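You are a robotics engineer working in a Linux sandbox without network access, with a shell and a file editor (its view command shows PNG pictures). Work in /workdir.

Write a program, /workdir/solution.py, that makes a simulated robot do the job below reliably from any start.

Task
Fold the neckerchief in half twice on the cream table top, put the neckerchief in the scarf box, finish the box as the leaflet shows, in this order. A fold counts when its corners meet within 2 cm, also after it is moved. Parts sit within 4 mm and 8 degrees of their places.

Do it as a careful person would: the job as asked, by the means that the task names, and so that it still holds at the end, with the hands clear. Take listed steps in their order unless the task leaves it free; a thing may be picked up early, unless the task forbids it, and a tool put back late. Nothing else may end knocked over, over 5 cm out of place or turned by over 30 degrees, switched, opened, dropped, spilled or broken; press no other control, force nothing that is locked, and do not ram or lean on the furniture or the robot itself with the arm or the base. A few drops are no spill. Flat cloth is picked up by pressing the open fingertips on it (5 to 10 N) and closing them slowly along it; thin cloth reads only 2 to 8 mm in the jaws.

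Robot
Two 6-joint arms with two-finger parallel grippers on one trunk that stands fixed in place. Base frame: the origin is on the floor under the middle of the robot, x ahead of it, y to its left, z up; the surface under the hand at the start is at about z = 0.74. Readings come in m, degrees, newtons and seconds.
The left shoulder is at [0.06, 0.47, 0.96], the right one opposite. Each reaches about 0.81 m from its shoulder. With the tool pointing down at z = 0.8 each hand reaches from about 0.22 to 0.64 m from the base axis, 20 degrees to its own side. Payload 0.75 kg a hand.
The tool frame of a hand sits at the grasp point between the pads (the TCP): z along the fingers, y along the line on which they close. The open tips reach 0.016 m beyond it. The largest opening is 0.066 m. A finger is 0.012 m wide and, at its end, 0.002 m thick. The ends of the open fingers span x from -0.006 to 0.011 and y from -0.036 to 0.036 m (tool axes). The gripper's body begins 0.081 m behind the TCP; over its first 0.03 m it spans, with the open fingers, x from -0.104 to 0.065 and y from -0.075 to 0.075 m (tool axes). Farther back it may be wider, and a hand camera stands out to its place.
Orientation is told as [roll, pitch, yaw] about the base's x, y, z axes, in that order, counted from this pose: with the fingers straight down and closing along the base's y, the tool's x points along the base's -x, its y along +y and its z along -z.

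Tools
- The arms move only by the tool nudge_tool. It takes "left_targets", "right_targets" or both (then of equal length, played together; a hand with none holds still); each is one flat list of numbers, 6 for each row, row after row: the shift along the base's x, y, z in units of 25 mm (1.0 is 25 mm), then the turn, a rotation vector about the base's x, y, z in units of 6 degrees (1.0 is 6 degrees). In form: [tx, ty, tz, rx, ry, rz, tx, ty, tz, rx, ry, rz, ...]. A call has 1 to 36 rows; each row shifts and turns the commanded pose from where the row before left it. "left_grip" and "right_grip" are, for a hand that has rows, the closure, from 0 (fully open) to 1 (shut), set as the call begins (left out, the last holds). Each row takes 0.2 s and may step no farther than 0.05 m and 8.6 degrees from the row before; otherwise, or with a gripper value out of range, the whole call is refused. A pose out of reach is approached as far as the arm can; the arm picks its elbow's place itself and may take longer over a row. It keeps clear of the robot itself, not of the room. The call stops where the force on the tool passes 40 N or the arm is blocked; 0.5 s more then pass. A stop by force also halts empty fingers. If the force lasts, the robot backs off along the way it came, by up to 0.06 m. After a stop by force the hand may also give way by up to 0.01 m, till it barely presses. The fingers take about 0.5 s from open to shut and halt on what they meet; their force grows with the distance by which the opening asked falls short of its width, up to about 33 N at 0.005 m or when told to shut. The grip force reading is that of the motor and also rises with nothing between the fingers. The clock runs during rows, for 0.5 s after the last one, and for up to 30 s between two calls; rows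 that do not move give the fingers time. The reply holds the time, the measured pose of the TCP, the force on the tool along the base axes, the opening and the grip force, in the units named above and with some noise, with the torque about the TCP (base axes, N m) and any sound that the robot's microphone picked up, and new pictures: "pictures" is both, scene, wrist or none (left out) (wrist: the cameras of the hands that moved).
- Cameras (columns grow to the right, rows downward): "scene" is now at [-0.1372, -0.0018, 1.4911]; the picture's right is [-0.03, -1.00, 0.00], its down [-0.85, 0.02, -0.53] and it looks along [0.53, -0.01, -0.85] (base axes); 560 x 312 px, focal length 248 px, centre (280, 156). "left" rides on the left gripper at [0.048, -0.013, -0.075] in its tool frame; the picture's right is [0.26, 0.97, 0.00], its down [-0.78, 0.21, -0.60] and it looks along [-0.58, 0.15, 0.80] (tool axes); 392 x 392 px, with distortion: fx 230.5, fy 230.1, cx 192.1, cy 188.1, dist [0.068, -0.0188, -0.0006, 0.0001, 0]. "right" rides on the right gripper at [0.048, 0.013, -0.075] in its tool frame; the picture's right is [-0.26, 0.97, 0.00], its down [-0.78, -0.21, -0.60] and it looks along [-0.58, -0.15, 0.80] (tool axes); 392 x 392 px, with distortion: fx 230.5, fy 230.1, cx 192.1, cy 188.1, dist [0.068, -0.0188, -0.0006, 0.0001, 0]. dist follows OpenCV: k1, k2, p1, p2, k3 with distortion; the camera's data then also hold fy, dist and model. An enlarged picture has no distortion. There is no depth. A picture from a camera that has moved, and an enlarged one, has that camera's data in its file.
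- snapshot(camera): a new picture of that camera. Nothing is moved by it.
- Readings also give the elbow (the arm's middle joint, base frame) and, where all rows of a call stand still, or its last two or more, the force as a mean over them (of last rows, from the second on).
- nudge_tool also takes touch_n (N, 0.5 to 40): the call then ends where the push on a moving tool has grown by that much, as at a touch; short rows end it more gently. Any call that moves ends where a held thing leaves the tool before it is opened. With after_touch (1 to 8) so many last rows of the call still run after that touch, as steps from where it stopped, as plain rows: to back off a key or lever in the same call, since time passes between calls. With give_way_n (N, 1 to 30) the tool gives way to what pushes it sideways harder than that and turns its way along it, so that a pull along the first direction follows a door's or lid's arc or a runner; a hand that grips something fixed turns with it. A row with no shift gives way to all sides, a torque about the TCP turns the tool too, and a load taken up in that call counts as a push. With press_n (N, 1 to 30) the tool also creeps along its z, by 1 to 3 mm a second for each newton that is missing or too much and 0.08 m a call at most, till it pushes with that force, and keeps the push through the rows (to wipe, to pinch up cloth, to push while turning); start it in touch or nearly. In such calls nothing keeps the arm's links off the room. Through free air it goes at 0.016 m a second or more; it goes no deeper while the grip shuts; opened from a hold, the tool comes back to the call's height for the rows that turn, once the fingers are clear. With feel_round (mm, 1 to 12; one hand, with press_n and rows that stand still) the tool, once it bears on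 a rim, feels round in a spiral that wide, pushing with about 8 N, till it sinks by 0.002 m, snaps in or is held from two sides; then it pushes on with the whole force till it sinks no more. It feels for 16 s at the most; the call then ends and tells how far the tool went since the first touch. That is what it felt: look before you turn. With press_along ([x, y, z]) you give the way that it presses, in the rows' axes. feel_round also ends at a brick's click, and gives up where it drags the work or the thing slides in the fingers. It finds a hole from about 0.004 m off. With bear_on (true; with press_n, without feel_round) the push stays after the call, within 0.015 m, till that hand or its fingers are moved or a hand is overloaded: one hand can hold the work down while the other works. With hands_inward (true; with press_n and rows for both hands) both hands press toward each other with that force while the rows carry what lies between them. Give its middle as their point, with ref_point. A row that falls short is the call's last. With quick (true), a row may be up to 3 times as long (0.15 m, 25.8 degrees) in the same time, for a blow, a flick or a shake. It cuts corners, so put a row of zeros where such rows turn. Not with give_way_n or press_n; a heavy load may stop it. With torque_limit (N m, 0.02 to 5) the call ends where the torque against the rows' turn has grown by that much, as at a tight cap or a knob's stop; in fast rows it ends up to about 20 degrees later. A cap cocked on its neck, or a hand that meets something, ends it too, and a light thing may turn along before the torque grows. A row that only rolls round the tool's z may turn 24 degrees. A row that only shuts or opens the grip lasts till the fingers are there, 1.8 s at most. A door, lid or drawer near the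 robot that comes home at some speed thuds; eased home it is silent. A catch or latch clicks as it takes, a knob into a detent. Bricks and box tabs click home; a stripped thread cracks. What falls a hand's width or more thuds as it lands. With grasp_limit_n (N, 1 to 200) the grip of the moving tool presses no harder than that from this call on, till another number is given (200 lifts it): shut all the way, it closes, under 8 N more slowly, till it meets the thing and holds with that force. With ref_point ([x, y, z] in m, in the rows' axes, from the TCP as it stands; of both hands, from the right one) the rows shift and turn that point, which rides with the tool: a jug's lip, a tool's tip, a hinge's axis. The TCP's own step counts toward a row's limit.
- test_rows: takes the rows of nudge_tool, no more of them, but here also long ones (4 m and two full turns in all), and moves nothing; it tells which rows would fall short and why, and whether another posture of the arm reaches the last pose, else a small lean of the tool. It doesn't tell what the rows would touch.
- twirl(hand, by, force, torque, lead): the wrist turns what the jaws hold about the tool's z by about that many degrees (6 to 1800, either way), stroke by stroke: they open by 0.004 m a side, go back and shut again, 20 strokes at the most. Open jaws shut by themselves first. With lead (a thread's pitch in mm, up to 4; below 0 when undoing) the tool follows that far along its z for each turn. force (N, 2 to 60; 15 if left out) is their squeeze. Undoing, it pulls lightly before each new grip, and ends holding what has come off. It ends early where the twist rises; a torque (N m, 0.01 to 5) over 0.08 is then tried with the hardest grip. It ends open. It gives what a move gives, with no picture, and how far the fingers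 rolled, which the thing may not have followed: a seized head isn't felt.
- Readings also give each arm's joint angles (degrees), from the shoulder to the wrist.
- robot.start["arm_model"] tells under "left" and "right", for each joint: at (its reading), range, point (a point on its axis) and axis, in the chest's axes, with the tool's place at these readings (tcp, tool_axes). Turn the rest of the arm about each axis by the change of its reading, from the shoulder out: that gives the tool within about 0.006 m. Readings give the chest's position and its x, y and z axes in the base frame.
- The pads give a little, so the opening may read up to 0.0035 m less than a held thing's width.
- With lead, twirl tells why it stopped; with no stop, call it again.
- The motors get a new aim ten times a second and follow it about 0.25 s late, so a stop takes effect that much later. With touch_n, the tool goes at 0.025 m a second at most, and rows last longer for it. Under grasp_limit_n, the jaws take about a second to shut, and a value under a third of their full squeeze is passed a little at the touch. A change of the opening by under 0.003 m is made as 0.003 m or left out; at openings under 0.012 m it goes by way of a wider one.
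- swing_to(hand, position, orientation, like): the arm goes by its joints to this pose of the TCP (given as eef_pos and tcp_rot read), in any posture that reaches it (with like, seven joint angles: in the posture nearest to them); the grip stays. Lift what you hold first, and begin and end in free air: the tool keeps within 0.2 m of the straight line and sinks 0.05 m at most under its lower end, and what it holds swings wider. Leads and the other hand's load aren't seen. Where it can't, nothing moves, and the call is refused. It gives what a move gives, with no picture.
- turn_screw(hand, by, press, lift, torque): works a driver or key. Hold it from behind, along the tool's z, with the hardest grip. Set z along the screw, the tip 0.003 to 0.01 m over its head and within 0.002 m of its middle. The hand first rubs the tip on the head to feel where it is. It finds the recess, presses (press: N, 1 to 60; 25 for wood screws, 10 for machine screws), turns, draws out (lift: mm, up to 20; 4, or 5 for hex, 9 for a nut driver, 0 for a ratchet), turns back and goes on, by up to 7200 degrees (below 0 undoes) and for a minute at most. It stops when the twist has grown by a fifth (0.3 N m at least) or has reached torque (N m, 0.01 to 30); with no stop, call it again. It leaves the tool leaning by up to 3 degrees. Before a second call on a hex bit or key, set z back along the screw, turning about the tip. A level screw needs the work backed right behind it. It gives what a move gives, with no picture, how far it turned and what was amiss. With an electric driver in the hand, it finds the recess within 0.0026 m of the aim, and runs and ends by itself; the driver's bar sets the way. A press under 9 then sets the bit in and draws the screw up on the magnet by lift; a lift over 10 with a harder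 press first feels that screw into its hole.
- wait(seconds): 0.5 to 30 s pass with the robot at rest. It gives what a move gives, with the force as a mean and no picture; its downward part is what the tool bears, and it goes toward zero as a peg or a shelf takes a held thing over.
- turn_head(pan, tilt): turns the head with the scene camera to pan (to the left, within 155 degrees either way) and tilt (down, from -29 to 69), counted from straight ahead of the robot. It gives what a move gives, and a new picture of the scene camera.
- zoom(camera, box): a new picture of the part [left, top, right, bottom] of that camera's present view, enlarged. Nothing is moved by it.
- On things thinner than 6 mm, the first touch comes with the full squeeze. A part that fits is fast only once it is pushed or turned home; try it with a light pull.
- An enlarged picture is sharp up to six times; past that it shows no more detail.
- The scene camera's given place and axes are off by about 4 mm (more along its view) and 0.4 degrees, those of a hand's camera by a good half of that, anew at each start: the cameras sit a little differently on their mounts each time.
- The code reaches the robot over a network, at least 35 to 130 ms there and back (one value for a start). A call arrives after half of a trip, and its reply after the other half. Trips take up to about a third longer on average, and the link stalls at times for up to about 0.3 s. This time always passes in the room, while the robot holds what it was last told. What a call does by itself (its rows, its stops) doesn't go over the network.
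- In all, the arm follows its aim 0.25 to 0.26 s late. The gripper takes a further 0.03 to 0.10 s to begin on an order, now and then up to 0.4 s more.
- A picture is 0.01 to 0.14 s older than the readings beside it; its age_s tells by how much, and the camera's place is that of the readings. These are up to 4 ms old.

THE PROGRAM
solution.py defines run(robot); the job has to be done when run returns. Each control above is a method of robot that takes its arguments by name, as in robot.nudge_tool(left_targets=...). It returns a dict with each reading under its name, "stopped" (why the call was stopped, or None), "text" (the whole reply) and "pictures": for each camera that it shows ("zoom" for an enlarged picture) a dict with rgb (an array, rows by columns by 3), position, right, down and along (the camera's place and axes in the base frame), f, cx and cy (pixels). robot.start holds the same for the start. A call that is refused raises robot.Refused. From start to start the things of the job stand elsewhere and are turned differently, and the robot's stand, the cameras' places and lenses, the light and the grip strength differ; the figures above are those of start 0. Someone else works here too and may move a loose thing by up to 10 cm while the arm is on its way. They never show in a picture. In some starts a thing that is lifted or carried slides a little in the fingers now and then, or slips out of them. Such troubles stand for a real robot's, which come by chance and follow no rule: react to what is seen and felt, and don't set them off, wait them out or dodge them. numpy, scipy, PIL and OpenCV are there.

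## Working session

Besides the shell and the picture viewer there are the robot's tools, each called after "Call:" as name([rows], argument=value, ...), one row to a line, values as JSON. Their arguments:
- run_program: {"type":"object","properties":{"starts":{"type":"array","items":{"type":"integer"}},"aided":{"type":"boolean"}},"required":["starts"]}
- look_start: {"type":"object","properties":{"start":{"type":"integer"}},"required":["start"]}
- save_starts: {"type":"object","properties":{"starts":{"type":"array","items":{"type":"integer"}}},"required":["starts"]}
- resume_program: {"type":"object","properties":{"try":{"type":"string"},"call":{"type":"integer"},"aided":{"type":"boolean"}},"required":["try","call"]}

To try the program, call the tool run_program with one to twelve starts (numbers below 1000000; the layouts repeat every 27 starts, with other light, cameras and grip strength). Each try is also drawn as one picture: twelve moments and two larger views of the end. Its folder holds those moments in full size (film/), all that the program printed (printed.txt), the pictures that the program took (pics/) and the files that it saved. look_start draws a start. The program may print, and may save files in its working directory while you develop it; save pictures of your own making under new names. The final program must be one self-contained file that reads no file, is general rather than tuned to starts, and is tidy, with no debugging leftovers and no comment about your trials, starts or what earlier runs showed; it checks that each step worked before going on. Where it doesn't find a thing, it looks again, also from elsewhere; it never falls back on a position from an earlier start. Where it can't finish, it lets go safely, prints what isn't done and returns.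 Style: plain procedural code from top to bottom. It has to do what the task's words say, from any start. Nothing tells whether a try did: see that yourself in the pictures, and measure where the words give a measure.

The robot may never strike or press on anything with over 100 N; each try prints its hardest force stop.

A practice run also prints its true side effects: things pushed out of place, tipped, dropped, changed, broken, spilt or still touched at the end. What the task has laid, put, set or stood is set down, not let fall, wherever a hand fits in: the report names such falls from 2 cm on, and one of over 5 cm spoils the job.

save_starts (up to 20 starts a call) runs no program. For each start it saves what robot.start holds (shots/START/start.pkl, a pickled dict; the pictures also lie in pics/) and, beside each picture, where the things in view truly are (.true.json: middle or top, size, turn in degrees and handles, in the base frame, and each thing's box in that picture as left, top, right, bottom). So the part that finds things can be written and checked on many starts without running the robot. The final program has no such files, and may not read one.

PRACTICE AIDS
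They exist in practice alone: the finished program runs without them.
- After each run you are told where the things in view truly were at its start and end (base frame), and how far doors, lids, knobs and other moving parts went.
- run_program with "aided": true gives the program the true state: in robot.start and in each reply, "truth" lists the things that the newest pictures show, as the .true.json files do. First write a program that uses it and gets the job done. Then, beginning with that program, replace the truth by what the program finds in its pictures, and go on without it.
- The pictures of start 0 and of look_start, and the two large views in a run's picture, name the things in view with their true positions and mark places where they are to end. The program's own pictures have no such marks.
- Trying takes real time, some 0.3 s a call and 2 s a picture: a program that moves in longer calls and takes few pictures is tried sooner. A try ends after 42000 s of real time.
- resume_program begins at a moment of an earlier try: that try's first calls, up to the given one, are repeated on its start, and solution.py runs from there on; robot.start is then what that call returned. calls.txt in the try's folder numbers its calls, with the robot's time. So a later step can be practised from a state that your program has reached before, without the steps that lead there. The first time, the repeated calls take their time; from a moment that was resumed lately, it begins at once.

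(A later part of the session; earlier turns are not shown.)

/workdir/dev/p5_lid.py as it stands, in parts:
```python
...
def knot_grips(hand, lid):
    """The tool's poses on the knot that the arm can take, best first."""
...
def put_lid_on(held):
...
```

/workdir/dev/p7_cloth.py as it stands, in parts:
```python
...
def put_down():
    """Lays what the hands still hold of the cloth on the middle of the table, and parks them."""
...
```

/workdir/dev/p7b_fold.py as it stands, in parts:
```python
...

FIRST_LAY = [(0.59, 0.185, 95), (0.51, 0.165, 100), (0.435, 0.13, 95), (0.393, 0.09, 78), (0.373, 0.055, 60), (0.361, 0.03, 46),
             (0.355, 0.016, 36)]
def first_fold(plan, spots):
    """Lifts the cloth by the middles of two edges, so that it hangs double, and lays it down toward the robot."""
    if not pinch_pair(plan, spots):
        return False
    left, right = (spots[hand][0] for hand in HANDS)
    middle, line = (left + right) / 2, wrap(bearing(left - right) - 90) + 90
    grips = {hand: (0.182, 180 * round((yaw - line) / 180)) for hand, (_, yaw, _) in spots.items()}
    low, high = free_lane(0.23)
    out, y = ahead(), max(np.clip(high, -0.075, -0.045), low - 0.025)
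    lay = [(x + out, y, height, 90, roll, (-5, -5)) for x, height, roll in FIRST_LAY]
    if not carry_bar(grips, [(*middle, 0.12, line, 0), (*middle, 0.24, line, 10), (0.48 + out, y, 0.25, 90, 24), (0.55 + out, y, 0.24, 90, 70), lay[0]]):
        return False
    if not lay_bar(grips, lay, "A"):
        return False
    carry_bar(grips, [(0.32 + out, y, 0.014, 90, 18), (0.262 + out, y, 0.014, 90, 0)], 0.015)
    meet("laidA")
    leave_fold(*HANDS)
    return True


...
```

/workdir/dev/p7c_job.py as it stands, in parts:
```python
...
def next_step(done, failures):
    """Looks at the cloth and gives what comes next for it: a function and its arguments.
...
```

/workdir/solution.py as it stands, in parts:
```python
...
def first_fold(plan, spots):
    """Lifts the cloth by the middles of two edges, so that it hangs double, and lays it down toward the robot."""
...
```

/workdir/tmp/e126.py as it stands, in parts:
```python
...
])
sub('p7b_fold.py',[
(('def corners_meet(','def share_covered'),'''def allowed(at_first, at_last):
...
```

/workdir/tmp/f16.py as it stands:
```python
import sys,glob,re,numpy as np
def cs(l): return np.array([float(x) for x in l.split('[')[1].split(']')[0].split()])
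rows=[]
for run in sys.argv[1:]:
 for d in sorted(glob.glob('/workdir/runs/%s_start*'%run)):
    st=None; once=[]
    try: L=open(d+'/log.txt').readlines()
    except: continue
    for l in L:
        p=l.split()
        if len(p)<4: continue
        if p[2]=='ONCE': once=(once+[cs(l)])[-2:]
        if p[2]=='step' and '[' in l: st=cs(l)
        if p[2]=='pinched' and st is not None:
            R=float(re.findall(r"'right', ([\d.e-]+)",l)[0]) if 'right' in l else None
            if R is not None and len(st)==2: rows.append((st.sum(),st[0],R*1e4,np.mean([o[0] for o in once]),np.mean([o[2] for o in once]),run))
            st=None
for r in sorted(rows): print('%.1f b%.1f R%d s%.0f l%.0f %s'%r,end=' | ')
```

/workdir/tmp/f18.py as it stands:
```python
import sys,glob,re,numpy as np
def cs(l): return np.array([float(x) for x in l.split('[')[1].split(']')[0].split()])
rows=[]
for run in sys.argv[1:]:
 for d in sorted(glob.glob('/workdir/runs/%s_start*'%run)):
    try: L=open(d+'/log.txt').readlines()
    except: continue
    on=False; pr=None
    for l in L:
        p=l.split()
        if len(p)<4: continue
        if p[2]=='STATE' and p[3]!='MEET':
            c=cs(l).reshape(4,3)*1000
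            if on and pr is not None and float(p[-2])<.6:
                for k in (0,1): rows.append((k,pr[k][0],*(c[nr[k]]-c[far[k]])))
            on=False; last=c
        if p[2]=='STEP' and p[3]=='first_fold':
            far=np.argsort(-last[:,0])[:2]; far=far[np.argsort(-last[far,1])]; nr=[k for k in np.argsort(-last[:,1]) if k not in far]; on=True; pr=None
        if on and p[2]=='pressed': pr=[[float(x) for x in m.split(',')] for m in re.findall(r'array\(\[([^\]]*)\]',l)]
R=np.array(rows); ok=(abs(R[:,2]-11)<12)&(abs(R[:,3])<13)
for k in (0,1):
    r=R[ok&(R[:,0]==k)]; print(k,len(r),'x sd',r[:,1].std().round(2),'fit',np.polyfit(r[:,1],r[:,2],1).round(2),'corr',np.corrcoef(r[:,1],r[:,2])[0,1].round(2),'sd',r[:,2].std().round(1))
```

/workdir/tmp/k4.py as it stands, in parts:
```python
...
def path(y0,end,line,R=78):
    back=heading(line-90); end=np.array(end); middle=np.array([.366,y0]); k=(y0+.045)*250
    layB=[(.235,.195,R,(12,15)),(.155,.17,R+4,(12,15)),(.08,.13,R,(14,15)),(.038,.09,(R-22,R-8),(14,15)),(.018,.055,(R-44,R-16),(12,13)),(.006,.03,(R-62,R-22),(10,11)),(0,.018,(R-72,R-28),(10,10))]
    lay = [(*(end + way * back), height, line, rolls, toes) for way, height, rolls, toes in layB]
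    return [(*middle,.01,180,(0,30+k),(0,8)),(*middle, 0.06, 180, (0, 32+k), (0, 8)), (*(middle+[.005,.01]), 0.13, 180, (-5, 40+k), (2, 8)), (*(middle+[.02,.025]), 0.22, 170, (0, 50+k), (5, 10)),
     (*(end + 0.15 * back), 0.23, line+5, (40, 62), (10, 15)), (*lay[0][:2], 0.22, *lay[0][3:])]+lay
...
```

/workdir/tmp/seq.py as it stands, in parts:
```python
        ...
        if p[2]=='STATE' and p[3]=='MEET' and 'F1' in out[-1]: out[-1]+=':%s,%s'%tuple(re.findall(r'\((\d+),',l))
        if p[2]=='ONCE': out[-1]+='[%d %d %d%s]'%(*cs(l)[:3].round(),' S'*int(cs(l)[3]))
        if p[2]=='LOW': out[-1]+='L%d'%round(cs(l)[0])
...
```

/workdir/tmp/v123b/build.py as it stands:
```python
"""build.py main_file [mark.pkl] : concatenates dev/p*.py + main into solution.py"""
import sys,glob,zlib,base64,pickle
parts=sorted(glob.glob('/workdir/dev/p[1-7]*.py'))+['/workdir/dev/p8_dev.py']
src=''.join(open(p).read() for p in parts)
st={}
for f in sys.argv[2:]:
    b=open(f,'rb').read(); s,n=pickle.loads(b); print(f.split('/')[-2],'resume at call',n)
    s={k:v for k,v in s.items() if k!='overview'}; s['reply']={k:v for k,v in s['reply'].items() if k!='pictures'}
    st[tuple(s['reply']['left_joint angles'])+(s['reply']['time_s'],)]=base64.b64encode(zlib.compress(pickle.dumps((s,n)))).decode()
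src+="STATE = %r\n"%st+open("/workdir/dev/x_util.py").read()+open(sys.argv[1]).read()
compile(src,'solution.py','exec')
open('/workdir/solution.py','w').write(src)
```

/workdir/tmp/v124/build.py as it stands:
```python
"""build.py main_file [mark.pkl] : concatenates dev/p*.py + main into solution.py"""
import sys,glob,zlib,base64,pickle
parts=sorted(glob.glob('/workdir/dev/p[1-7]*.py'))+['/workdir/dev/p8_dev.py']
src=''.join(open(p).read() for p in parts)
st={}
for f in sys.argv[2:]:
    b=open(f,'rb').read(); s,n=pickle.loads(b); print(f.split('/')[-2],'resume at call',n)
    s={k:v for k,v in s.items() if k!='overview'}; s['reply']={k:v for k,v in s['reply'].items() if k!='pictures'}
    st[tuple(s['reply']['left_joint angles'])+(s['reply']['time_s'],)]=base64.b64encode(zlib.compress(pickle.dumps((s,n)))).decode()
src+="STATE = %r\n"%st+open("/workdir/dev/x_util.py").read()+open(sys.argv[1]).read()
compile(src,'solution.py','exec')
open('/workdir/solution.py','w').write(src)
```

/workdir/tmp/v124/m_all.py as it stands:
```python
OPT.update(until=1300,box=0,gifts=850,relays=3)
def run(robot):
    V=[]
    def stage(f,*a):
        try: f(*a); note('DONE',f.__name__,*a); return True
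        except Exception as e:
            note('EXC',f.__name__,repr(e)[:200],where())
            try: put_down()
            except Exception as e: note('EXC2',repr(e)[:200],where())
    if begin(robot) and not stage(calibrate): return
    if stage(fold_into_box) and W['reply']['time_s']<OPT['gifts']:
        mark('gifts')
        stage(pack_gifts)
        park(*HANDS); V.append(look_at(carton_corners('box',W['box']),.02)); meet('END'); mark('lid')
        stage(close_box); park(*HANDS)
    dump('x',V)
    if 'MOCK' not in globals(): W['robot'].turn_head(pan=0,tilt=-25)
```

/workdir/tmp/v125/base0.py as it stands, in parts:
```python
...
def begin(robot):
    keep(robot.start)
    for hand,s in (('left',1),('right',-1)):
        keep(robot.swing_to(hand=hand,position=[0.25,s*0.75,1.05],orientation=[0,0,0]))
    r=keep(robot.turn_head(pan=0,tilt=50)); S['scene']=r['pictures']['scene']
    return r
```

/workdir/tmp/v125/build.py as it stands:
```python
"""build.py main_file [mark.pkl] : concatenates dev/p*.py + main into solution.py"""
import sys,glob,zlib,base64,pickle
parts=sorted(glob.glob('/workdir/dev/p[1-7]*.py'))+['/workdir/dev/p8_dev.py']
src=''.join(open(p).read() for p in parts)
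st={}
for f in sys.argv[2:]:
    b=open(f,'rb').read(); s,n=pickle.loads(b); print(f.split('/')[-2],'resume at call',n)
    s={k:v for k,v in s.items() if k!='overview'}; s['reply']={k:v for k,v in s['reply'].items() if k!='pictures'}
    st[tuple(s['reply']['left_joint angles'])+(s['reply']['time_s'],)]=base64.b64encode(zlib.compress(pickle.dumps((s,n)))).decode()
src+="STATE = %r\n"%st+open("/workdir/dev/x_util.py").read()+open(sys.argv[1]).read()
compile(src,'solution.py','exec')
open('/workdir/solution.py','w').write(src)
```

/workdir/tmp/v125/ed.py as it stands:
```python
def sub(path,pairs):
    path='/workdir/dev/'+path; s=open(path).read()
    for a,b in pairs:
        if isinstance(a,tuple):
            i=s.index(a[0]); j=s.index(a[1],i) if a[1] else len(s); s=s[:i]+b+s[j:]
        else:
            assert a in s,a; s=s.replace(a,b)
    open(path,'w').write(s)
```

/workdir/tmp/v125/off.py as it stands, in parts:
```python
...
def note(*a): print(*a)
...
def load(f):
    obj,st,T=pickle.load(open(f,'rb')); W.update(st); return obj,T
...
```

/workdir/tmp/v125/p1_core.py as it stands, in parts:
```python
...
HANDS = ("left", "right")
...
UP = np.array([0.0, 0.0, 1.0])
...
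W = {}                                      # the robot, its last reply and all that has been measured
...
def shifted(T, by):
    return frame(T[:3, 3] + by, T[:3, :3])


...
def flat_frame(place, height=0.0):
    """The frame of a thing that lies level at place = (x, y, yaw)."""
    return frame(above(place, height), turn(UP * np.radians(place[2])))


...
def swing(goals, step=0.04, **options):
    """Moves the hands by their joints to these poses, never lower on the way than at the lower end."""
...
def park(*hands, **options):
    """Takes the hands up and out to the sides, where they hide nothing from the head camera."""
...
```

```bash
cd /workdir; grep -m2 " STATE \[" runs/117_start0/log.txt runs/125_start108/log.txt | cut -c1-200; sed -i 's/float(p\[-2\])<.6/True/' tmp/f18.py; python3 tmp/f18.py 117 118 119 122 123 124 125
```

```text
runs/117_start0/log.txt:220 #141 STATE [ 0.483  0.082  0.741  0.401 -0.006  0.741  0.448 -0.144  0.741  0.556 -0.004  0.741] 0.22
runs/117_start0/log.txt:374 #221 STATE [ 0.245  0.183  0.741  0.246 -0.185  0.744  0.637 -0.2    0.743  0.627  0.185  0.741] 0.96
runs/125_start108/log.txt:194 #136 STATE [ 0.483  0.082  0.741  0.401 -0.005  0.741  0.448 -0.144  0.741  0.556 -0.004  0.741] 0.22
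runs/125_start108/log.txt:311 #197 STATE [ 0.251  0.165  0.741  0.267 -0.168  0.741  0.632 -0.208  0.741  0.63   0.178  0.741] 0.97Traceback (most recent call last):
  File "/workdir/tmp/f18.py", line 15, in <module>
    for k in (0,1): rows.append((k,pr[k][0],*(c[nr[k]]-c[far[k]])))
                                   ~~^^^
IndexError: list index out of range
```

```bash
cd /workdir; sed -i 's/if on and pr is not None and True/if on and pr is not None and len(pr)==2/; s/^        if on and p\[2\]==.pressed.: pr=/        if on and pr is None and p[2]=="pressed": pr=/' tmp/f18.py; python3 tmp/f18.py 117 118 119 122 123 124 125
```

```text
0 100 x sd 1.42 fit [ 0.  11.2] corr 0.0 sd 3.5
1 98 x sd 1.17 fit [ 0.1  11.94] corr 0.04 sd 2.9
```

```bash
cd /workdir; cat > tmp/f19.py <<'E'
import sys,glob,re,numpy as np
def cs(l): return np.array([float(x) for x in l.split('[')[1].split(']')[0].split()])
prev=None
for run in range(40,126):
    ds=sorted(glob.glob('/workdir/runs/%03d_*'%run)); v=[]
    for d in ds:
        try: L=open(d+'/log.txt').readlines()
        except: continue
        for l in L:
            if ' laidA [' in l:
                try: c=cs(l).reshape(4,3)*1000
                except: continue
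                k=np.argsort(-c[:,1]); e=[]
                for a,b in (k[:2],k[2:]):
                    if c[a,2]>c[b,2]: a,b=b,a
                    e.append((c[a]-c[b])[0])
                v.append(e)
    if not v: continue
    s=open(ds[0]+'/solution.py').read(); m=re.search(r'FIRST_LAY = (.*?\])\n',s,re.S) or re.search(r'def first_fold.*?lay = (.*?)\n    if',s,re.S)
    t=re.sub(r'\s+',' ',m.group(1))[:210] if m else '?'
    v=np.array(v); print(run,len(v),np.median(v,0).round(), v.round().astype(int).tolist() if len(v)<7 else '', t if t!=prev else ''); prev=t
E
python3 tmp/f19.py
```

```text
75 1 [-7. -6.] [[-7, -6]] ?
77 1 [-4. -1.] [[-4, -1]] 
95 11 [ 9. 13.]  [(0.59, 0.185, 95), (0.51, 0.165, 100), (0.435, 0.13, 95), (0.393, 0.09, 78), (0.373, 0.055, 60), (0.361, 0.03, 46), (0.355, 0.016, 36)]
105 9 [12. 13.]  
111 10 [12. 14.]  
117 20 [11. 13.]  
118 26 [11. 14.]  
119 19 [10. 13.]  
122 23 [ 8. 12.]  
123 6 [13. -3.] [[12, -14], [14, -7], [12, 6], [15, 1], [18, 13], [10, -11]] 
124 14 [11. 12.]  
125 17 [ 8. 13.]  
```

```bash
cd /workdir; for r in 075 077; do f=$(ls runs/${r}_*/solution.py | head -1); echo $f; grep -n -B12 -A3 'laidA' $f | cut -c1-220 | tail -22; done; for r in $(seq 78 94); do f=$(ls -d runs/0${r}_* | head -1); echo -n "$r:$(ls -d runs/0${r}_* | wc -l):$(cat runs/0${r}_*/log.txt | grep -c 'MEET') "; done
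```

```text
runs/075_start19/solution.py
runs/077_start19/solution.py
78:1:1 79:1:0 80:1:0 81:1:0 82:1:2 83:1:2 84:1:2 85:1:2 86:1:1 87:1:3 88:1:0 89:1:0 90:1:2 91:1:2 92:1:3 93:1:3 94:1:8 
```

```bash
cd /workdir; for r in 075 077 082 084 086 087 090 091 092 093 094; do d=$(ls -d runs/${r}_* | head -1); echo "== $d"; grep -h "MEET" $d/log.txt | cut -c1-90 | head -4;  grep -n "lay_bar(\|FIRST_LAY =\|^    lay = " $d/solution.py | grep -v "def " | cut -c1-260 | tail -3; done
```

```text
== runs/075_start19
311 #166 laidA MEET [(7, 1, 0), (9, 3, 2)] max 392
320 #171 fold1 MEET [(7, 1, 0), (9, 3, 2)] max 392
395 #229 fold2 MEET [(13, 3, 2), (41, 1, 0)] max 123
== runs/077_start19
313 #167 laidA MEET [(4, 1, 0), (8, 3, 2)] max 393
322 #172 fold1 MEET [(5, 1, 0), (8, 3, 2)] max 393
406 #227 laid2 MEET [(8, 3, 2), (14, 2, 1)] max 34
422 #233 fold2 MEET [(8, 3, 2), (16, 2, 1)] max 35
== runs/082_start19
392 #224 laid2 MEET [(27, 2, 1), (81, 3, 0)] max 106
404 #230 fold2 MEET [(27, 2, 1), (81, 3, 0)] max 106
== runs/084_start19
417 #244 laid2 MEET [(17, 3, 1), (21, 1, 0)] max 87
429 #250 fold2 MEET [(17, 3, 1), (22, 1, 0)] max 88
== runs/086_start19
326 #181 fold1 MEET [(5, 3, 2), (12, 1, 0)] max 332
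== runs/087_start19
360 #204 stepped MEET [(5, 1, 0), (8, 3, 2)] max 390
422 #244 laid2 MEET [(40, 2, 1), (69, 2, 0)] max 148
439 #250 fold2 MEET [(40, 2, 1), (69, 2, 0)] max 148
== runs/090_start19
413 #244 laid2 MEET [(13, 3, 0), (16, 3, 1)] max 34
430 #250 fold2 MEET [(13, 3, 0), (16, 3, 1)] max 34
== runs/091_start19
403 #229 laidB MEET [(9, 2, 1), (10, 3, 1)] max 22
419 #234 fold2 MEET [(9, 3, 1), (10, 2, 1)] max 22
1827:    if not lay_bar(grips, lay, "A"):
1888:    lay = [(*(end + way * back), height, 135, rolls, toes) for way, height, rolls, toes in OPT["layB"]]
1893:    if not lay_bar(grips, lay, "B"):
== runs/092_start19
399 #224 laidB MEET [(4, 3, 2), (5, 1, 0)] max 9
409 #229 fold2 MEET [(4, 1, 0), (4, 3, 2)] max 9
454 #260 scooped MEET [(4, 3, 2), (5, 1, 0)] max 9
1822:    lay = [(x + out, y, height, 90, roll, (-5, -5)) for x, height, roll in FIRST_LAY]
1825:    if not lay_bar(grips, lay, "A"):
1909:    if not lay_bar(grips, lay, "B"):
== runs/093_start19
436 #251 taken MEET [(5, 3, 0), (8, 2, 1)] max 15
444 #254 in MEET [(3, 3, 0), (17, 3, 2)] max 35
450 #259 boxed MEET [(3, 3, 0), (17, 3, 2)] max 35
1822:    lay = [(x + out, y, height, 90, roll, (-5, -5)) for x, height, roll in FIRST_LAY]
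1825:    if not lay_bar(grips, lay, "A"):
1909:    if not lay_bar(grips, lay, "B"):
== runs/094_start19
409 #228 left off MEET [(4, 1, 0), (4, 3, 2)] max 10
412 #230 drawn MEET [(4, 1, 0), (4, 3, 1)] max 9
414 #233 drawn MEET [(4, 3, 2), (5, 1, 0)] max 9
417 #236 drawn MEET [(2, 3, 2), (5, 1, 0)] max 14
1822:    lay = [(x + out, y, height, 90, roll, (-5, -5)) for x, height, roll in FIRST_LAY]
1825:    if not lay_bar(grips, lay, "A"):
1909:    if not lay_bar(grips, lay, "B"):
```

```bash
cd /workdir; for r in 075 077 087 090; do d=$(ls -d runs/${r}_* | head -1); echo "== $d";  sed -n '/^def first_fold/,/^def /p' $d/solution.py | cut -c1-240 | tail -16 | grep -v '^$'; grep -n "layA\|stepped" $d/solution.py | cut -c1-300; done; grep -h "stepped \[\|fold1 \[" runs/08[6-9]*/log.txt runs/09[0-2]*/log.txt | cut -c1-150
```

```text
== runs/075_start19
def first_fold(plan, spots):
    """Lifts the cloth by the middles of two edges, so that it hangs double, and lays it down again."""
    if not pinch_pair(plan, spots):
        return False
    grips, (x, y), line = bar_grips(spots, 0.182)
    if not carry_bar(grips, [(x, y, 0.12, line, 0), (x, y, 0.24, line, 10), (0.48, W["fold line"], 0.25, 90, 24)]):
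        return False
    return lay_fold(grips, W["fold line"], "A")
def cloth_ends(plan, start, way):
2002:OPT.update(end=.305,pre=.008,layA=[(.235,.185,56),(.155,.165,54),(.08,.125,50),(.038,.08,46),(.018,.05,42),(.006,.03,40),(0,.016,38)],
== runs/077_start19
def first_fold(plan, spots):
    """Lifts the cloth by the middles of two edges, so that it hangs double, and lays it down again."""
    if not pinch_pair(plan, spots):
        return False
    grips, (x, y), line = bar_grips(spots, 0.182)
    if not carry_bar(grips, [(x, y, 0.12, line, 0), (x, y, 0.24, line, 10), (0.48, W["fold line"], 0.25, 90, 24)]):
        return False
    return lay_fold(grips, W["fold line"], "A")
def cloth_ends(plan, start, way):
2014:OPT.update(end=.32,pre=[(.008,(.061,.056,.051)),(-.008,(.061,.056,.051))],layA=[(.235,.185,56),(.155,.165,54),(.08,.125,50),(.038,.08,46),(.018,.05,42),(.006,.03,40),(0,.016,36)],
== runs/087_start19
def first_fold(plan, spots):
    """Lifts the cloth by the middles of two edges, so that it hangs double, and lays it down again."""
    if not pinch_pair(plan, spots):
        return False
    grips, (x, y), line = bar_grips(spots, 0.182)
    if not carry_bar(grips, [(x, y, 0.12, line, 0), (x, y, 0.24, line, 10), (0.48, W["fold line"], 0.25, 90, 24)]):
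        return False
    return lay_fold(grips, W["fold line"], "A")
def cloth_ends(plan, start, way):
2025: layA=[(.235,.185,95),(.155,.165,100),(.08,.13,95),(.038,.09,78),(.018,.055,60),(.006,.03,46),(0,.016,36)])
2050:        xy_drawn('pulled'); lift(HANDS,.05); park(*HANDS); xy_drawn('left'); meet('stepped'); mark('stepped')
== runs/090_start19
def first_fold(plan, spots):
    """Lifts the cloth by the middles of two edges, so that it hangs double, and lays it down again."""
    if not pinch_pair(plan, spots):
        return False
    grips, (x, y), line = bar_grips(spots, 0.182)
    if not carry_bar(grips, [(x, y, 0.12, line, 0), (x, y, 0.24, line, 10), (0.48, W["fold line"], 0.25, 90, 24)]):
        return False
    return lay_fold(grips, W["fold line"], "A")
def cloth_ends(plan, start, way):
326 #181 fold1 [ 0.453  0.021  0.742  0.443  0.014  0.742  0.478 -0.31   0.745  0.48  -0.309  0.741] 0.19
360 #204 stepped [ 0.443  0.149  0.742  0.447  0.148  0.744  0.435 -0.241  0.741  0.434 -0.233  0.741] 0.5
```

```bash
cd /workdir; cat > tmp/e126b.py <<'E'
import sys; sys.path.insert(0,'/workdir/dev')
from ed import sub
sub('p7b_fold.py',[(('FIRST_LAY = [','def first_fold'),'''# The x, the height and the rolls of the hands. The more a hand is rolled, the farther the lower layer juts out on its side.
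FIRST_LAY = [(0.59, 0.185, (70, 97)), (0.51, 0.165, (70, 103)), (0.435, 0.13, (67, 96)), (0.393, 0.09, (59, 78)),
             (0.373, 0.055, (50, 60)), (0.361, 0.03, (42, 46)), (0.355, 0.016, (36, 36))]


'''),('(x + out, y, height, 90, roll, (-5, -5)) for x, height, roll in FIRST_LAY','(x + out, y, height, 90, rolls, (-5, -5)) for x, height, rolls in FIRST_LAY'),
('(0.55 + out, y, 0.24, 90, 70), lay[0]]','(0.55 + out, y, 0.24, 90, (60, 70)), lay[0]]')])
E
python3 tmp/e126b.py
cat > dev/m_t.py <<'E'
def run(robot):
    begin(robot)
    import glob
    v=pickle.load(open(os.environ['VIEW'],'rb'))[0]
    globals()['look_at']=lambda *a,**k:v
    W['left'].setdefault('tint',W['scene']['tint']); W['right'].setdefault('tint',W['scene']['tint'])
    globals()['close_look']=lambda hand,plan,xy,*a:xy
    le=lower_edge
    def l2(*a): le(*a); return .005
    globals()['lower_edge']=l2
    step,*a=next_step([],0); note(step.__name__); note('RESULT',step(*a)); put_down()
    if os.environ.get('LID'):
        W['box at first']=W['box']+[.024,.012,3]
        lid=flat_frame([.355,W['box'][1]+.32,0]); T=knot_grips('right',lid)[0]; swing({'right':shifted(T,UP*.05)})
        globals()['holds']=lambda *a:True; globals()['lid_in_hand']=lambda *a:None
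        put_lid_on(np.linalg.inv(T)@lid); park(*HANDS)
E
cat > tmp/mk.sh <<'E'
# mk.sh rundir step  : dry-runs the first such step of that run
d=/workdir/runs/$1; n=$(grep -m1 "STEP $2" $d/log.txt | cut -d' ' -f2 | tr -d '#')
m=$(ls $d/mark_*_look.pkl | awk -F_ -v n=$n '$(NF-1)+0<=n+0{b=$0} END{print b}'); v=$(ls $d/*_state.pkl | awk -F/ -v n=$n '$NF+0<=n+0{b=$0} END{print b}')
cd /workdir; python3 dev/build.py dev/m_t.py $m >/dev/null; VIEW=$v python3 dev/mock.py $m | tail -5; grep -E "ONCE|RESULT|SLID| step |_fold" tmp/mock/log.txt | cut -c1-120
E
for s in 125_start109 125_start113 125_start114 124_start86; do bash tmp/mk.sh $s first_fold; done; LID=1 bash tmp/mk.sh 125_start114 second_fold; bash tmp/mk.sh 125_start109 second_fold
```

```text
ok
361 #229 first_fold
361 #249 RESULT True
ok
491 #288 first_fold
491 #308 RESULT True
ok
388 #250 first_fold
388 #270 RESULT True
ok
410 #228 first_fold
410 #248 RESULT True
ok
437 #286 ONCE [ 7.651  3.851 13.756  0.    -0.5  ]
437 #286 ONCE [ 0.7   -4.85   6.822  0.     2.5  ]
437 #286 second_fold
437 #298 step 3.9264991921237438 [-1.074  5.   ]
437 #331 RESULT True
437 #353 SLID [24. 12.  3.]
ok
416 #270 ONCE [ 2.979 -1.549 11.393  0.     2.5  ]
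416 #270 ONCE [ 2.643 -0.115  5.106  0.     3.   ]
416 #270 second_fold
416 #282 step 3.9267617251164824 [-1.073  5.   ]
416 #314 RESULT True
```

```bash
cd /workdir; python3 dev/build.py dev/m_all.py; mkdir -p tmp/v126; cp dev/*.py tmp/v126; tail -22 solution.py
```

```text
        except Exception as e:
            import traceback; note('EXC',' | '.join(l.strip() for l in traceback.format_exc().split('\n') if '~' not in l and '^' not in l)[-420:])
        dump('x',V)
    return run
OPT.update(until=800,box=0)
def run(robot):
    V=[]
    def stage(f,*a):
        try: f(*a); note('DONE',f.__name__,*a,'cpu %.0f'%CPU[1]); return True
        except Exception as e:
            note('EXC',f.__name__,repr(e)[:200],where(),'cpu %.0f'%CPU[1])
            try: free_the_hands(e)
            except Exception as e: note('EXC2',repr(e)[:200],where())
    if begin(robot) and not stage(calibrate): return
    if not stage(fold_into_box): stage(drop_cloth)
    mark('gifts')
    stage(pack_gifts)
    park(*HANDS); V.append(look_at(carton_corners('box',W['box']),.02)); meet('END'); mark('lid')
    W['box at first']=W['box at first']+[.024,.012,3]
    stage(close_box); park(*HANDS)
    dump('x',V)
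    if 'MOCK' not in globals(): W['robot'].turn_head(pan=0,tilt=-25)
```

Call:
run_program(starts=[118,119,120,121,122,123,124,125,126,127,128,129], aided=true)

```text
start 118: the program ran to its end; ended at 1387 s after 916 calls; force stops 0; side effects: neckerchief on the floor; picture: runs/126_start118/film.png
truly, at the start (base frame, m): neckerchief middle [0.465, -0.005, 0.759], its own corners [[0.455, 0.096, 0.743], [0.433, -0.023, 0.741], [0.43, -0.161, 0.741], [0.523, 0.036, 0.741]], 20% lying open; cream table top top [0.56, 0.0, 0.74], turned -90.0 degrees; scarf box top [0.359, -0.385, 0.744], turned -90.0 degrees; scarf box lid middle [0.391, 0.389, 0.766], turned -164.0 degrees; scent bottle middle [0.715, 0.411, 0.756], turned -50.0 degrees; cedar block middle [0.685, 0.248, 0.755], turned -23.0 degrees; ring case middle [0.621, 0.147, 0.755], turned -89.0 degrees; guest soap middle [0.379, -0.186, 0.754], turned 82.0 degrees; lip balm middle [0.536, -0.215, 0.754], turned -15.0 degrees; scarf box middle [0.39, -0.385, 0.76], turned -90.0 degrees
truly, at the end (base frame, m): scarf box top [0.379, -0.379, 0.744], turned -88.0 degrees; scarf box lid middle [0.41, -0.377, 0.786], turned 92.0 degrees; scent bottle middle [0.529, -0.284, 0.76], turned -88.0 degrees; cedar block middle [0.531, -0.332, 0.759], turned -88.0 degrees; scarf box middle [0.409, -0.378, 0.76], turned -88.0 degrees
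A step was cut short: the neckerchief is not folded and in the box

start 119: the program ran to its end; ended at 1447 s after 1081 calls; force stops 0; side effects: none; picture: runs/126_start119/film.png
truly, at the start (base frame, m): neckerchief middle [0.412, 0.025, 0.759], its own corners [[0.374, 0.126, 0.741], [0.35, 0.002, 0.741], [0.414, -0.166, 0.741], [0.485, 0.098, 0.741]], 26% lying open; cream table top top [0.56, 0.05, 0.74], turned -90.0 degrees; scarf box top [0.359, -0.335, 0.744], turned -90.0 degrees; scarf box lid middle [0.396, 0.453, 0.766], turned -86.0 degrees; scent bottle middle [0.715, 0.382, 0.756], turned 58.0 degrees; cedar block middle [0.429, 0.279, 0.755], turned -78.0 degrees; ring case middle [0.605, 0.258, 0.755], turned 100.0 degrees; guest soap middle [0.628, -0.355, 0.754], turned 44.0 degrees; lip balm middle [0.583, -0.208, 0.754], turned 65.0 degrees
truly, at the end (base frame, m): neckerchief middle [0.379, -0.329, 0.746], its own corners [[0.462, -0.235, 0.755], [0.463, -0.226, 0.748], [0.468, -0.226, 0.746], [0.469, -0.23, 0.745]], 26% lying open; scarf box top [0.376, -0.331, 0.744], turned -88.0 degrees; scarf box lid middle [0.408, -0.328, 0.786], turned -88.0 degrees; cedar block middle [0.528, -0.281, 0.759], turned -178.0 degrees; ring case middle [0.53, -0.325, 0.759], turned 3.0 degrees; guest soap middle [0.531, -0.373, 0.758], turned 92.0 degrees

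start 120: the program ran to its end; ended at 971 s after 717 calls; force stops 0; side effects: none; picture: runs/126_start120/film.png
truly, at the start (base frame, m): neckerchief middle [0.494, -0.068, 0.762], its own corners [[0.47, 0.03, 0.742], [0.432, -0.086, 0.741], [0.422, -0.221, 0.741], [0.537, -0.039, 0.741]], 23% lying open; cream table top top [0.61, -0.05, 0.74], turned -90.0 degrees; scarf box top [0.409, -0.435, 0.744], turned -90.0 degrees; scarf box lid middle [0.461, 0.411, 0.766], turned -162.0 degrees; scent bottle middle [0.549, 0.053, 0.756], turned -162.0 degrees; cedar block middle [0.516, 0.11, 0.755], turned -18.0 degrees; ring case middle [0.425, 0.102, 0.755], turned -90.0 degrees; guest soap middle [0.678, -0.178, 0.754], turned 171.0 degrees; lip balm middle [0.64, -0.537, 0.754], turned -77.0 degrees; scarf box middle [0.44, -0.435, 0.76], turned -90.0 degrees
truly, at the end (base frame, m): neckerchief middle [0.439, -0.423, 0.746], its own corners [[0.523, -0.322, 0.747], [0.521, -0.322, 0.746], [0.523, -0.32, 0.745], [0.527, -0.325, 0.745]], 26% lying open; scarf box top [0.436, -0.428, 0.744], turned -88.0 degrees; scarf box lid middle [0.467, -0.426, 0.786], turned 92.0 degrees; scarf box middle [0.466, -0.427, 0.76], turned -88.0 degrees

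start 121: the program ran to its end; ended at 1517 s after 1033 calls; force stops 0; side effects: neckerchief on the floor; picture: runs/126_start121/film.png
truly, at the start (base frame, m): neckerchief middle [0.429, -0.045, 0.761], its own corners [[0.396, 0.051, 0.743], [0.371, -0.072, 0.741], [0.393, -0.217, 0.741], [0.496, 0.019, 0.741]], 25% lying open; cream table top top [0.56, 0.0, 0.74], turned -90.0 degrees; scarf box top [0.359, -0.385, 0.744], turned -90.0 degrees; scarf box lid middle [0.471, 0.403, 0.766], turned -98.0 degrees; scent bottle middle [0.361, 0.185, 0.756], turned 153.0 degrees; cedar block middle [0.394, 0.126, 0.755], turned -3.0 degrees; ring case middle [0.579, 0.199, 0.755], turned -97.0 degrees; guest soap middle [0.64, -0.4, 0.754], turned 27.0 degrees; lip balm middle [0.649, -0.265, 0.754], turned 75.0 degrees; scarf box middle [0.39, -0.385, 0.76], turned -90.0 degrees
truly, at the end (base frame, m): scarf box top [0.375, -0.38, 0.744], turned -88.0 degrees; scarf box lid middle [0.407, -0.378, 0.786], turned -88.0 degrees; cedar block middle [0.527, -0.332, 0.759], turned 1.0 degrees; scarf box middle [0.406, -0.379, 0.76], turned -88.0 degrees
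A step was cut short: the neckerchief is not folded and in the box

start 122: the program ran to its end; ended at 1455 s after 978 calls; force stops 0; side effects: neckerchief on the floor; picture: runs/126_start122/film.png
truly, at the start (base frame, m): neckerchief middle [0.395, -0.085, 0.758], its own corners [[0.372, 0.005, 0.743], [0.338, -0.106, 0.741], [0.373, -0.265, 0.741], [0.462, -0.054, 0.741]], 25% lying open; cream table top top [0.56, -0.05, 0.74], turned -90.0 degrees; scarf box top [0.36, -0.435, 0.744], turned -90.0 degrees; scarf box lid middle [0.38, 0.372, 0.766], turned -89.0 degrees; scent bottle middle [0.592, 0.208, 0.756], turned 27.0 degrees; cedar block middle [0.526, 0.183, 0.755], turned 175.0 degrees; ring case middle [0.586, 0.044, 0.755], turned -75.0 degrees; guest soap middle [0.608, -0.286, 0.754], turned -112.0 degrees; lip balm middle [0.609, -0.157, 0.754], turned -136.0 degrees; scarf box middle [0.39, -0.435, 0.76], turned -90.0 degrees
truly, at the end (base frame, m): scarf box top [0.377, -0.422, 0.744], turned -87.0 degrees; scarf box lid middle [0.409, -0.421, 0.786], turned -87.0 degrees; scent bottle middle [0.526, -0.322, 0.76], turned 94.0 degrees; cedar block middle [0.528, -0.37, 0.759], turned 92.0 degrees; scarf box middle [0.408, -0.42, 0.76], turned -87.0 degrees
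A step was cut short: the neckerchief is not folded and in the box

start 123: the program ran to its end; ended at 1680 s after 1113 calls; force stops 0; side effects: neckerchief on the floor; picture: runs/126_start123/film.png
truly, at the start (base frame, m): neckerchief middle [0.437, 0.029, 0.759], its own corners [[0.438, 0.132, 0.741], [0.373, 0.028, 0.741], [0.452, -0.103, 0.741], [0.558, 0.083, 0.743]], 27% lying open; cream table top top [0.56, 0.05, 0.74], turned -90.0 degrees; scarf box top [0.359, -0.335, 0.744], turned -90.0 degrees; scarf box lid middle [0.415, 0.435, 0.766], turned -88.0 degrees; scent bottle middle [0.398, 0.218, 0.756], turned -70.0 degrees; cedar block middle [0.664, 0.464, 0.755], turned 72.0 degrees; ring case middle [0.766, 0.46, 0.755], turned 128.0 degrees; guest soap middle [0.523, -0.16, 0.754], turned 43.0 degrees; lip balm middle [0.639, 0.057, 0.754], turned 124.0 degrees; scarf box middle [0.39, -0.335, 0.76], turned -90.0 degrees
truly, at the end (base frame, m): scarf box top [0.375, -0.321, 0.744], turned -86.0 degrees; scarf box lid middle [0.406, -0.321, 0.786], turned -86.0 degrees; cedar block middle [0.525, -0.27, 0.759], turned 4.0 degrees; ring case middle [0.528, -0.313, 0.759], turned 4.0 degrees; guest soap middle [0.531, -0.36, 0.758], turned 94.0 degrees
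A step was cut short: the neckerchief is not folded and in the box

start 124: the program ran to its end; ended at 1350 s after 997 calls; force stops 0; side effects: neckerchief is still touched; picture: runs/126_start124/film.png
truly, at the start (base frame, m): neckerchief middle [0.459, -0.147, 0.761], its own corners [[0.467, -0.043, 0.741], [0.398, -0.156, 0.741], [0.441, -0.292, 0.741], [0.523, -0.129, 0.741]], 20% lying open; cream table top top [0.56, -0.1, 0.74], turned -90.0 degrees; scarf box top [0.359, -0.485, 0.744], turned -90.0 degrees; scarf box lid middle [0.391, 0.362, 0.766], turned 165.0 degrees; scent bottle middle [0.708, 0.312, 0.756], turned -151.0 degrees; cedar block middle [0.251, -0.01, 0.755], turned -157.0 degrees; ring case middle [0.58, 0.081, 0.755], turned -26.0 degrees; guest soap middle [0.641, -0.211, 0.754], turned -127.0 degrees; lip balm middle [0.613, -0.41, 0.754], turned 102.0 degrees; scarf box middle [0.39, -0.485, 0.76], turned -90.0 degrees
truly, at the end (base frame, m): neckerchief middle [0.183, -0.153, 0.725], its own corners [[0.16, -0.157, 0.611], [0.181, -0.221, 0.733], [0.189, -0.215, 0.633], [0.191, -0.063, 0.626]], 12% lying open; cream table top top [0.56, -0.1, 0.74], turned -90.0 degrees; scarf box top [0.358, -0.487, 0.744], turned -91.0 degrees; scarf box lid middle [0.348, 0.0, 0.77], turned 90.0 degrees; scent bottle middle [0.513, -0.397, 0.76], turned 90.0 degrees; cedar block middle [0.512, -0.445, 0.759], turned 179.0 degrees; ring case middle [0.511, -0.489, 0.759], turned -91.0 degrees; scarf box middle [0.388, -0.487, 0.76], turned -91.0 degrees
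A step was cut short: the neckerchief is not folded and in the box
A step was cut short: the lid is not on the box

start 125: the program ran to its end; ended at 1447 s after 994 calls; force stops 0; side effects: neckerchief on the floor; picture: runs/126_start125/film.png
truly, at the start (base frame, m): neckerchief middle [0.455, -0.048, 0.758], its own corners [[0.472, 0.043, 0.741], [0.397, -0.052, 0.74], [0.423, -0.197, 0.741], [0.548, -0.055, 0.742]], 22% lying open; cream table top top [0.56, 0.0, 0.74], turned -90.0 degrees; scarf box top [0.36, -0.385, 0.744], turned -90.0 degrees; scarf box lid middle [0.42, 0.402, 0.766], turned -88.0 degrees; scent bottle middle [0.715, 0.208, 0.756], turned -152.0 degrees; cedar block middle [0.448, 0.129, 0.755], turned 66.0 degrees; ring case middle [0.729, 0.354, 0.755], turned -174.0 degrees; guest soap middle [0.642, -0.225, 0.754], turned 51.0 degrees; lip balm middle [0.605, -0.322, 0.754], turned 2.0 degrees; scarf box middle [0.39, -0.385, 0.76], turned -90.0 degrees
truly, at the end (base frame, m): scarf box top [0.381, -0.38, 0.744], turned -89.0 degrees; scarf box lid middle [0.412, -0.379, 0.786], turned -89.0 degrees; scent bottle middle [0.532, -0.286, 0.76], turned 91.0 degrees; cedar block middle [0.533, -0.334, 0.759], turned 1.0 degrees; scarf box middle [0.411, -0.379, 0.76], turned -89.0 degrees
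A step was cut short: the neckerchief is not folded and in the box

start 126: the program ran to its end; ended at 1116 s after 803 calls; force stops 0; side effects: none; picture: runs/126_start126/film.png
truly, at the start (base frame, m): neckerchief middle [0.471, -0.042, 0.758], its own corners [[0.478, 0.056, 0.741], [0.405, -0.046, 0.741], [0.439, -0.206, 0.741], [0.542, -0.008, 0.741]], 24% lying open; cream table top top [0.56, 0.0, 0.74], turned -90.0 degrees; scarf box top [0.36, -0.385, 0.744], turned -90.0 degrees; scarf box lid middle [0.431, 0.394, 0.766], turned -2.0 degrees; scent bottle middle [0.578, 0.115, 0.756], turned -119.0 degrees; cedar block middle [0.606, 0.22, 0.755], turned 110.0 degrees; ring case middle [0.509, 0.141, 0.755], turned 101.0 degrees; guest soap middle [0.638, -0.108, 0.754], turned 163.0 degrees; scarf box middle [0.39, -0.385, 0.76], turned -90.0 degrees
truly, at the end (base frame, m): neckerchief middle [0.386, -0.37, 0.746], its own corners [[0.459, -0.257, 0.746], [0.452, -0.257, 0.75], [0.466, -0.268, 0.755], [0.469, -0.266, 0.745]], 26% lying open; scarf box top [0.382, -0.379, 0.744], turned -89.0 degrees; scarf box lid middle [0.413, -0.377, 0.786], turned -89.0 degrees; cedar block middle [0.533, -0.333, 0.759], turned 1.0 degrees; ring case middle [0.535, -0.376, 0.759], turned 91.0 degrees; scarf box middle [0.412, -0.379, 0.76], turned -89.0 degrees

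start 127: the program ran to its end; ended at 1490 s after 1053 calls; force stops 0; side effects: neckerchief on the floor; picture: runs/126_start127/film.png
truly, at the start (base frame, m): neckerchief middle [0.389, -0.093, 0.758], its own corners [[0.377, -0.002, 0.741], [0.346, -0.112, 0.741], [0.334, -0.251, 0.741], [0.467, -0.023, 0.741]], 25% lying open; cream table top top [0.56, -0.05, 0.74], turned -90.0 degrees; scarf box top [0.359, -0.435, 0.744], turned -90.0 degrees; scarf box lid middle [0.416, 0.382, 0.766], turned -80.0 degrees; scent bottle middle [0.715, 0.47, 0.756], turned -85.0 degrees; cedar block middle [0.382, 0.162, 0.755], turned -165.0 degrees; ring case middle [0.647, 0.144, 0.755], turned 137.0 degrees; guest soap middle [0.582, -0.187, 0.754], turned -100.0 degrees; lip balm middle [0.594, -0.357, 0.754], turned -74.0 degrees; scarf box middle [0.39, -0.435, 0.76], turned -90.0 degrees; leaflet middle [0.753, -0.485, 0.873], turned -81.0 degrees
truly, at the end (base frame, m): scarf box top [0.38, -0.426, 0.744], turned -88.0 degrees; scarf box lid middle [0.412, -0.424, 0.786], turned -88.0 degrees; scarf box middle [0.41, -0.425, 0.76], turned -88.0 degrees
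A step was cut short: the neckerchief is not folded and in the box

start 128: the program ran to its end; ended at 1468 s after 930 calls; force stops 0; side effects: neckerchief is still touched; picture: runs/126_start128/film.png
truly, at the start (base frame, m): neckerchief middle [0.428, 0.032, 0.76], its own corners [[0.415, 0.115, 0.743], [0.373, 0.008, 0.741], [0.386, -0.129, 0.741], [0.496, 0.055, 0.741]], 27% lying open; cream table top top [0.56, 0.1, 0.74], turned -90.0 degrees; scarf box top [0.359, -0.285, 0.744], turned -90.0 degrees; scarf box lid middle [0.421, 0.566, 0.766], turned -165.0 degrees; scent bottle middle [0.587, 0.306, 0.756], turned 173.0 degrees; cedar block middle [0.67, 0.2, 0.755], turned 121.0 degrees; ring case middle [0.598, 0.201, 0.755], turned 86.0 degrees; guest soap middle [0.607, -0.321, 0.754], turned 163.0 degrees; lip balm middle [0.608, -0.086, 0.754], turned 79.0 degrees; scarf box middle [0.39, -0.285, 0.76], turned -90.0 degrees
truly, at the end (base frame, m): neckerchief middle [0.201, -0.14, 0.749], its own corners [[0.185, -0.261, 0.74], [0.192, -0.19, 0.752], [0.231, -0.158, 0.74], [0.134, -0.104, 0.723]], 14% lying open; scarf box top [0.362, -0.289, 0.744], turned -89.0 degrees; scarf box lid middle [0.391, -0.289, 0.786], turned 91.0 degrees; guest soap middle [0.517, -0.333, 0.758], turned 91.0 degrees; lip balm middle [0.518, -0.379, 0.758], turned 92.0 degrees
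A step was cut short: the neckerchief is not folded and in the box

start 129: the program ran to its end; ended at 1414 s after 898 calls; force stops 0; side effects: neckerchief is still touched; picture: runs/126_start129/film.png
truly, at the start (base frame, m): neckerchief middle [0.412, -0.065, 0.755], its own corners [[0.407, 0.045, 0.741], [0.358, -0.07, 0.741], [0.384, -0.244, 0.741], [0.459, -0.046, 0.741]], 25% lying open; cream table top top [0.51, -0.05, 0.74], turned -90.0 degrees; scarf box top [0.435, -0.434, 0.744], turned -92.0 degrees; scarf box lid middle [0.468, 0.404, 0.766], turned -121.0 degrees; scent bottle middle [0.482, 0.057, 0.756], turned 108.0 degrees; cedar block middle [0.583, 0.143, 0.755], turned 22.0 degrees; ring case middle [0.27, 0.011, 0.755], turned 49.0 degrees; guest soap middle [0.584, -0.133, 0.754], turned 171.0 degrees; lip balm middle [0.52, -0.274, 0.754], turned -65.0 degrees; scarf box middle [0.466, -0.435, 0.76], turned -92.0 degrees
truly, at the end (base frame, m): neckerchief middle [0.24, -0.278, 0.761], its own corners [[0.209, -0.191, 0.741], [0.226, -0.14, 0.741], [0.219, -0.294, 0.768], [0.188, -0.244, 0.754]], 17% lying open; scarf box top [0.452, -0.426, 0.744], turned -90.0 degrees; scarf box lid middle [0.483, -0.425, 0.786], turned -90.0 degrees; scarf box middle [0.482, -0.426, 0.76], turned -90.0 degrees
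A step was cut short: row 1 steps farther than a row can; nothing moved
A step was cut short: the neckerchief is not folded and in the box
```

```bash
cd /workdir; sed -i "s/out\[-1\]+='\[%d %d %d%s\]'%(\*cs(l)\[:3\].round(),' S'\*int(cs(l)\[3\]))/out[-1]+='[%d %d %d%s%s]'%(*cs(l)[:3].round(),' S'*int(cs(l)[3]),' N%d'%cs(l)[4] if len(cs(l))>4 and cs(l)[4]>3.9 else '')/" tmp/seq.py; python3 tmp/seq.py 126; python3 tmp/bx.py 126; python3 tmp/f16.py 126; echo; python3 tmp/f18.py 126; grep -h "TROUBLE\|EXC" runs/126_start*/log.txt | grep -v "not folded" | cut -c1-250; grep -A60 "MARK lid" runs/126_start124/log.txt | cut -c1-140 | head -50
```

```text
118 @193 H+.b373:43/z1,17 Ex.b:48/z2,1 F1:12,22[8 -2 17][13 -4 21 N18] Hx.b117:32/z1,10 E:x
119 @206 Hx.b122:46/z2,1 E^:41/z1,1 Hx.b122:41/z1,1 E^:42/z1,4 E:42/z1,4 E+.b:46/z1,9 F1:11,15[6 0 8][-1 -1 2] F2:15L6 @785 BOX
120 @203 H+.b123:42/z4,1 F1:7,15[8 2 9][0 -2 4] F2:13L4 @464 BOX
121 @255 H+.b120:49/z1,1 F1:3,16[9 1 19][-3 -1 0] F2:393[11 0 13][-1 -1 -1] F2:173 H+.b123:45/z5,8 Ex.b:32/z11,6 E:34/z11,1 E:34/z11,1
122 @244 H+.b122:45/z2,1 E+.b:49/z1,1 F1:12,14[5 -3 8 N8] Hr^291:32/z2,2 E+.b:44/z2,10
123 @167 Hx.b157:x Hx.b219:x Hx.b139:21/z3,1 E^:x E+.b:49/z2,4 F1:6,12[7 -1 15][-3 1 -4] F2:390
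124 @198 H+.b209:48/z12,1 F1:3,26[6 -3 12][-2 -2 1] F2:367[2 -2 4][-2 -3 2] F2:62 H30:x H+.b117:49/z3,6 F1:8,17[5 -3 10 N11] Hx.b133:x
125 @194 H+.b156:48/z6,7 F1:12,16[7 -4 12][1 6 3] F2:45 H+.b119:49/z13,9 F1:11,32[9 -2 7][0 -4 3] F2:376[7 -2 6][-1 -3 0] F2:369[8 -2 7][-3 4 -6] H+.b119:49/z2,14 F1:10,22[1 -6 5 N4][0 -2 -1 N6]
126 @244 H+.b204:49/z1,8 F1:5,14[9 -4 15][-2 -2 -3] F2:21L3 @596 BOX:xL4 @634 BOX
127 @192 H+.b117:48/z7,1 F1:2,17[11 -1 14][-2 -2 0] F2:227 Hx.b230:x H+.b121:48/z9,1 F1:11,16[7 -2 8][-3 0 0 N5] F2:392[5 -2 9][-3 0 -2 N5] F2:391[5 -2 9][-4 0 -1 N5]
128 @239 Hx.b125:28/z1,8 Hr^136:x E:x H+.b131:44/z1,10 E^:33/z1,4 E+.b:45/z1,8 E^:32/z6,2
129 @248 Hr^!130:x Hx.b274:x Hx.b254:x
126_119 D-2,-4^11 B0,-3 C0,3 A-6,-10 =14 | 14 T[-1  0 -4 -2] L[6]
     BOX D-6,-4^9 B0,-3 C0,3 A-4,3 =12 I[0 5]
126_120 D0,3 B-2,-1 C2,1 A-10,-4 =12 | 12 T[-3  1 -6 -4] L[4]
     BOX D0,1 B-1,-1 C1,1 A-3,6 =7 I[0 0]
126_124 D-28,32 B-18,13 C18,-13 A-14,-22 =63 | 62 T[ -3   3  20 -59]
126_125 D-3,-36^11 B3,-8^6 C-3,8^7 A-2,8 =44 | 44 T[36  0  5 26]
126_126 D-14,12^8 B0,-5^5 C0,5 A-16,6 =21 | 20 T[ -2   9   0 -11] L[3]
     BOX D-11,12^10 B0,-4^5 C0,4 A-9,14 =19 I[-1 0]
-3.7 b-2.7 R127 s1 l4 126 | -2.5 b-2.0 R25 s4 l7 126 | -1.0 b-0.5 R36 s3 l5 126 | -0.9 b-0.4 R17 s2 l7 126 | -0.9 b-1.4 R27 s5 l6 126 | -0.8 b-0.8 R46 s-0 l3 126 | 0.0 b-1.0 R19 s4 l5 126 | 0.2 b-0.3 R20 s4 l6 126 | 0.5 b0.0 R0 s2 l6 126 | 0.9 b0.9 R22 s3 l6 126 | 1.2 b0.2 R28 s4 l8 126 | 7.2 b1.7 R5 s3 l3 126 | 
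0 10 x sd 1.04 fit [-2.46  8.84] corr -0.59 sd 4.4
1 13 x sd 1.48 fit [ 0.07 12.84] corr 0.03 sd 3.8
1334 #996 EXC close_box Trouble('the lid is not on the box') close_box<stage cpu 114
368 #231 TROUBLE row 1 steps farther than a row can; nothing moved _answer<call<call<nudge<play<glide<haul<haul_both<fling<lay_flat<spread_from_heap<fold_into_box
1301 #891 MARK lid 891
1301 #898 fit_lid scene 129 0.23 [ 0.     0.    -0.315] [ 4.233 -3.048 -0.011]
1301 #898 lid [0.394 0.363 0.741] [-0.  0.]
1307 #900 fit_lid left 78 0.25 [ 0.084  0.107 -0.016] [0.104 0.292 0.037]
1314 #905 knot 0.0264 25.1
1320 #906 fit_lid left 43 0.15 [0.251 0.237 0.183] [0.947 1.542 2.527]
1323 #909   sink [-0.052 -0.275 12.367] [-3.9, 6.6, 6.0]
1324 #910   sink [ 0.059 -0.47  10.673] [-5.3, 6.7, 7.6]
1325 #911   sink [ 0.263 -0.792 10.292] [-0.9, 2.4, 9.8]
1326 #912   sink [ 0.835 -1.85   9.76 ] [-0.8, 1.2, 11.1]
1327 #913 set down [ 0.745 -1.747  3.654]
1331 #917 quick rows 13 took 3.10 cpu 0.01
1334 #926 fit_lid scene 150 0.74 [-0.001  0.     3.278] [-1.904  0.833  0.02 ]
1334 #933 fit_lid scene 150 0.71 [-0.001  0.     3.272] [-1.922  0.818  0.02 ]
1334 #940 fit_lid scene 149 0.72 [-0.001  0.     3.291] [-1.919  0.804  0.019]
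1334 #947 fit_lid scene 150 0.72 [-0.001  0.     3.264] [-1.932  0.825  0.02 ]
1334 #954 fit_lid scene 149 0.71 [-0.001  0.     3.284] [-1.862  0.813  0.02 ]
1334 #961 fit_lid scene 150 0.74 [-0.001  0.     3.272] [-1.9   0.82  0.02]
1334 #968 fit_lid scene 150 0.71 [-0.001  0.     3.276] [-1.86   0.829  0.019]
1334 #975 fit_lid scene 150 0.72 [-0.001  0.     3.27 ] [-1.923  0.821  0.019]
1334 #982 fit_lid scene 149 0.71 [-0.001  0.     3.28 ] [-1.943  0.817  0.019]
1334 #989 fit_lid scene 149 0.72 [-0.001  0.     3.293] [-1.923  0.803  0.02 ]
1334 #996 fit_lid scene 150 0.72 [-0.001  0.     3.273] [-1.904  0.833  0.02 ]
1334 #996 EXC close_box Trouble('the lid is not on the box') close_box<stage cpu 114
```

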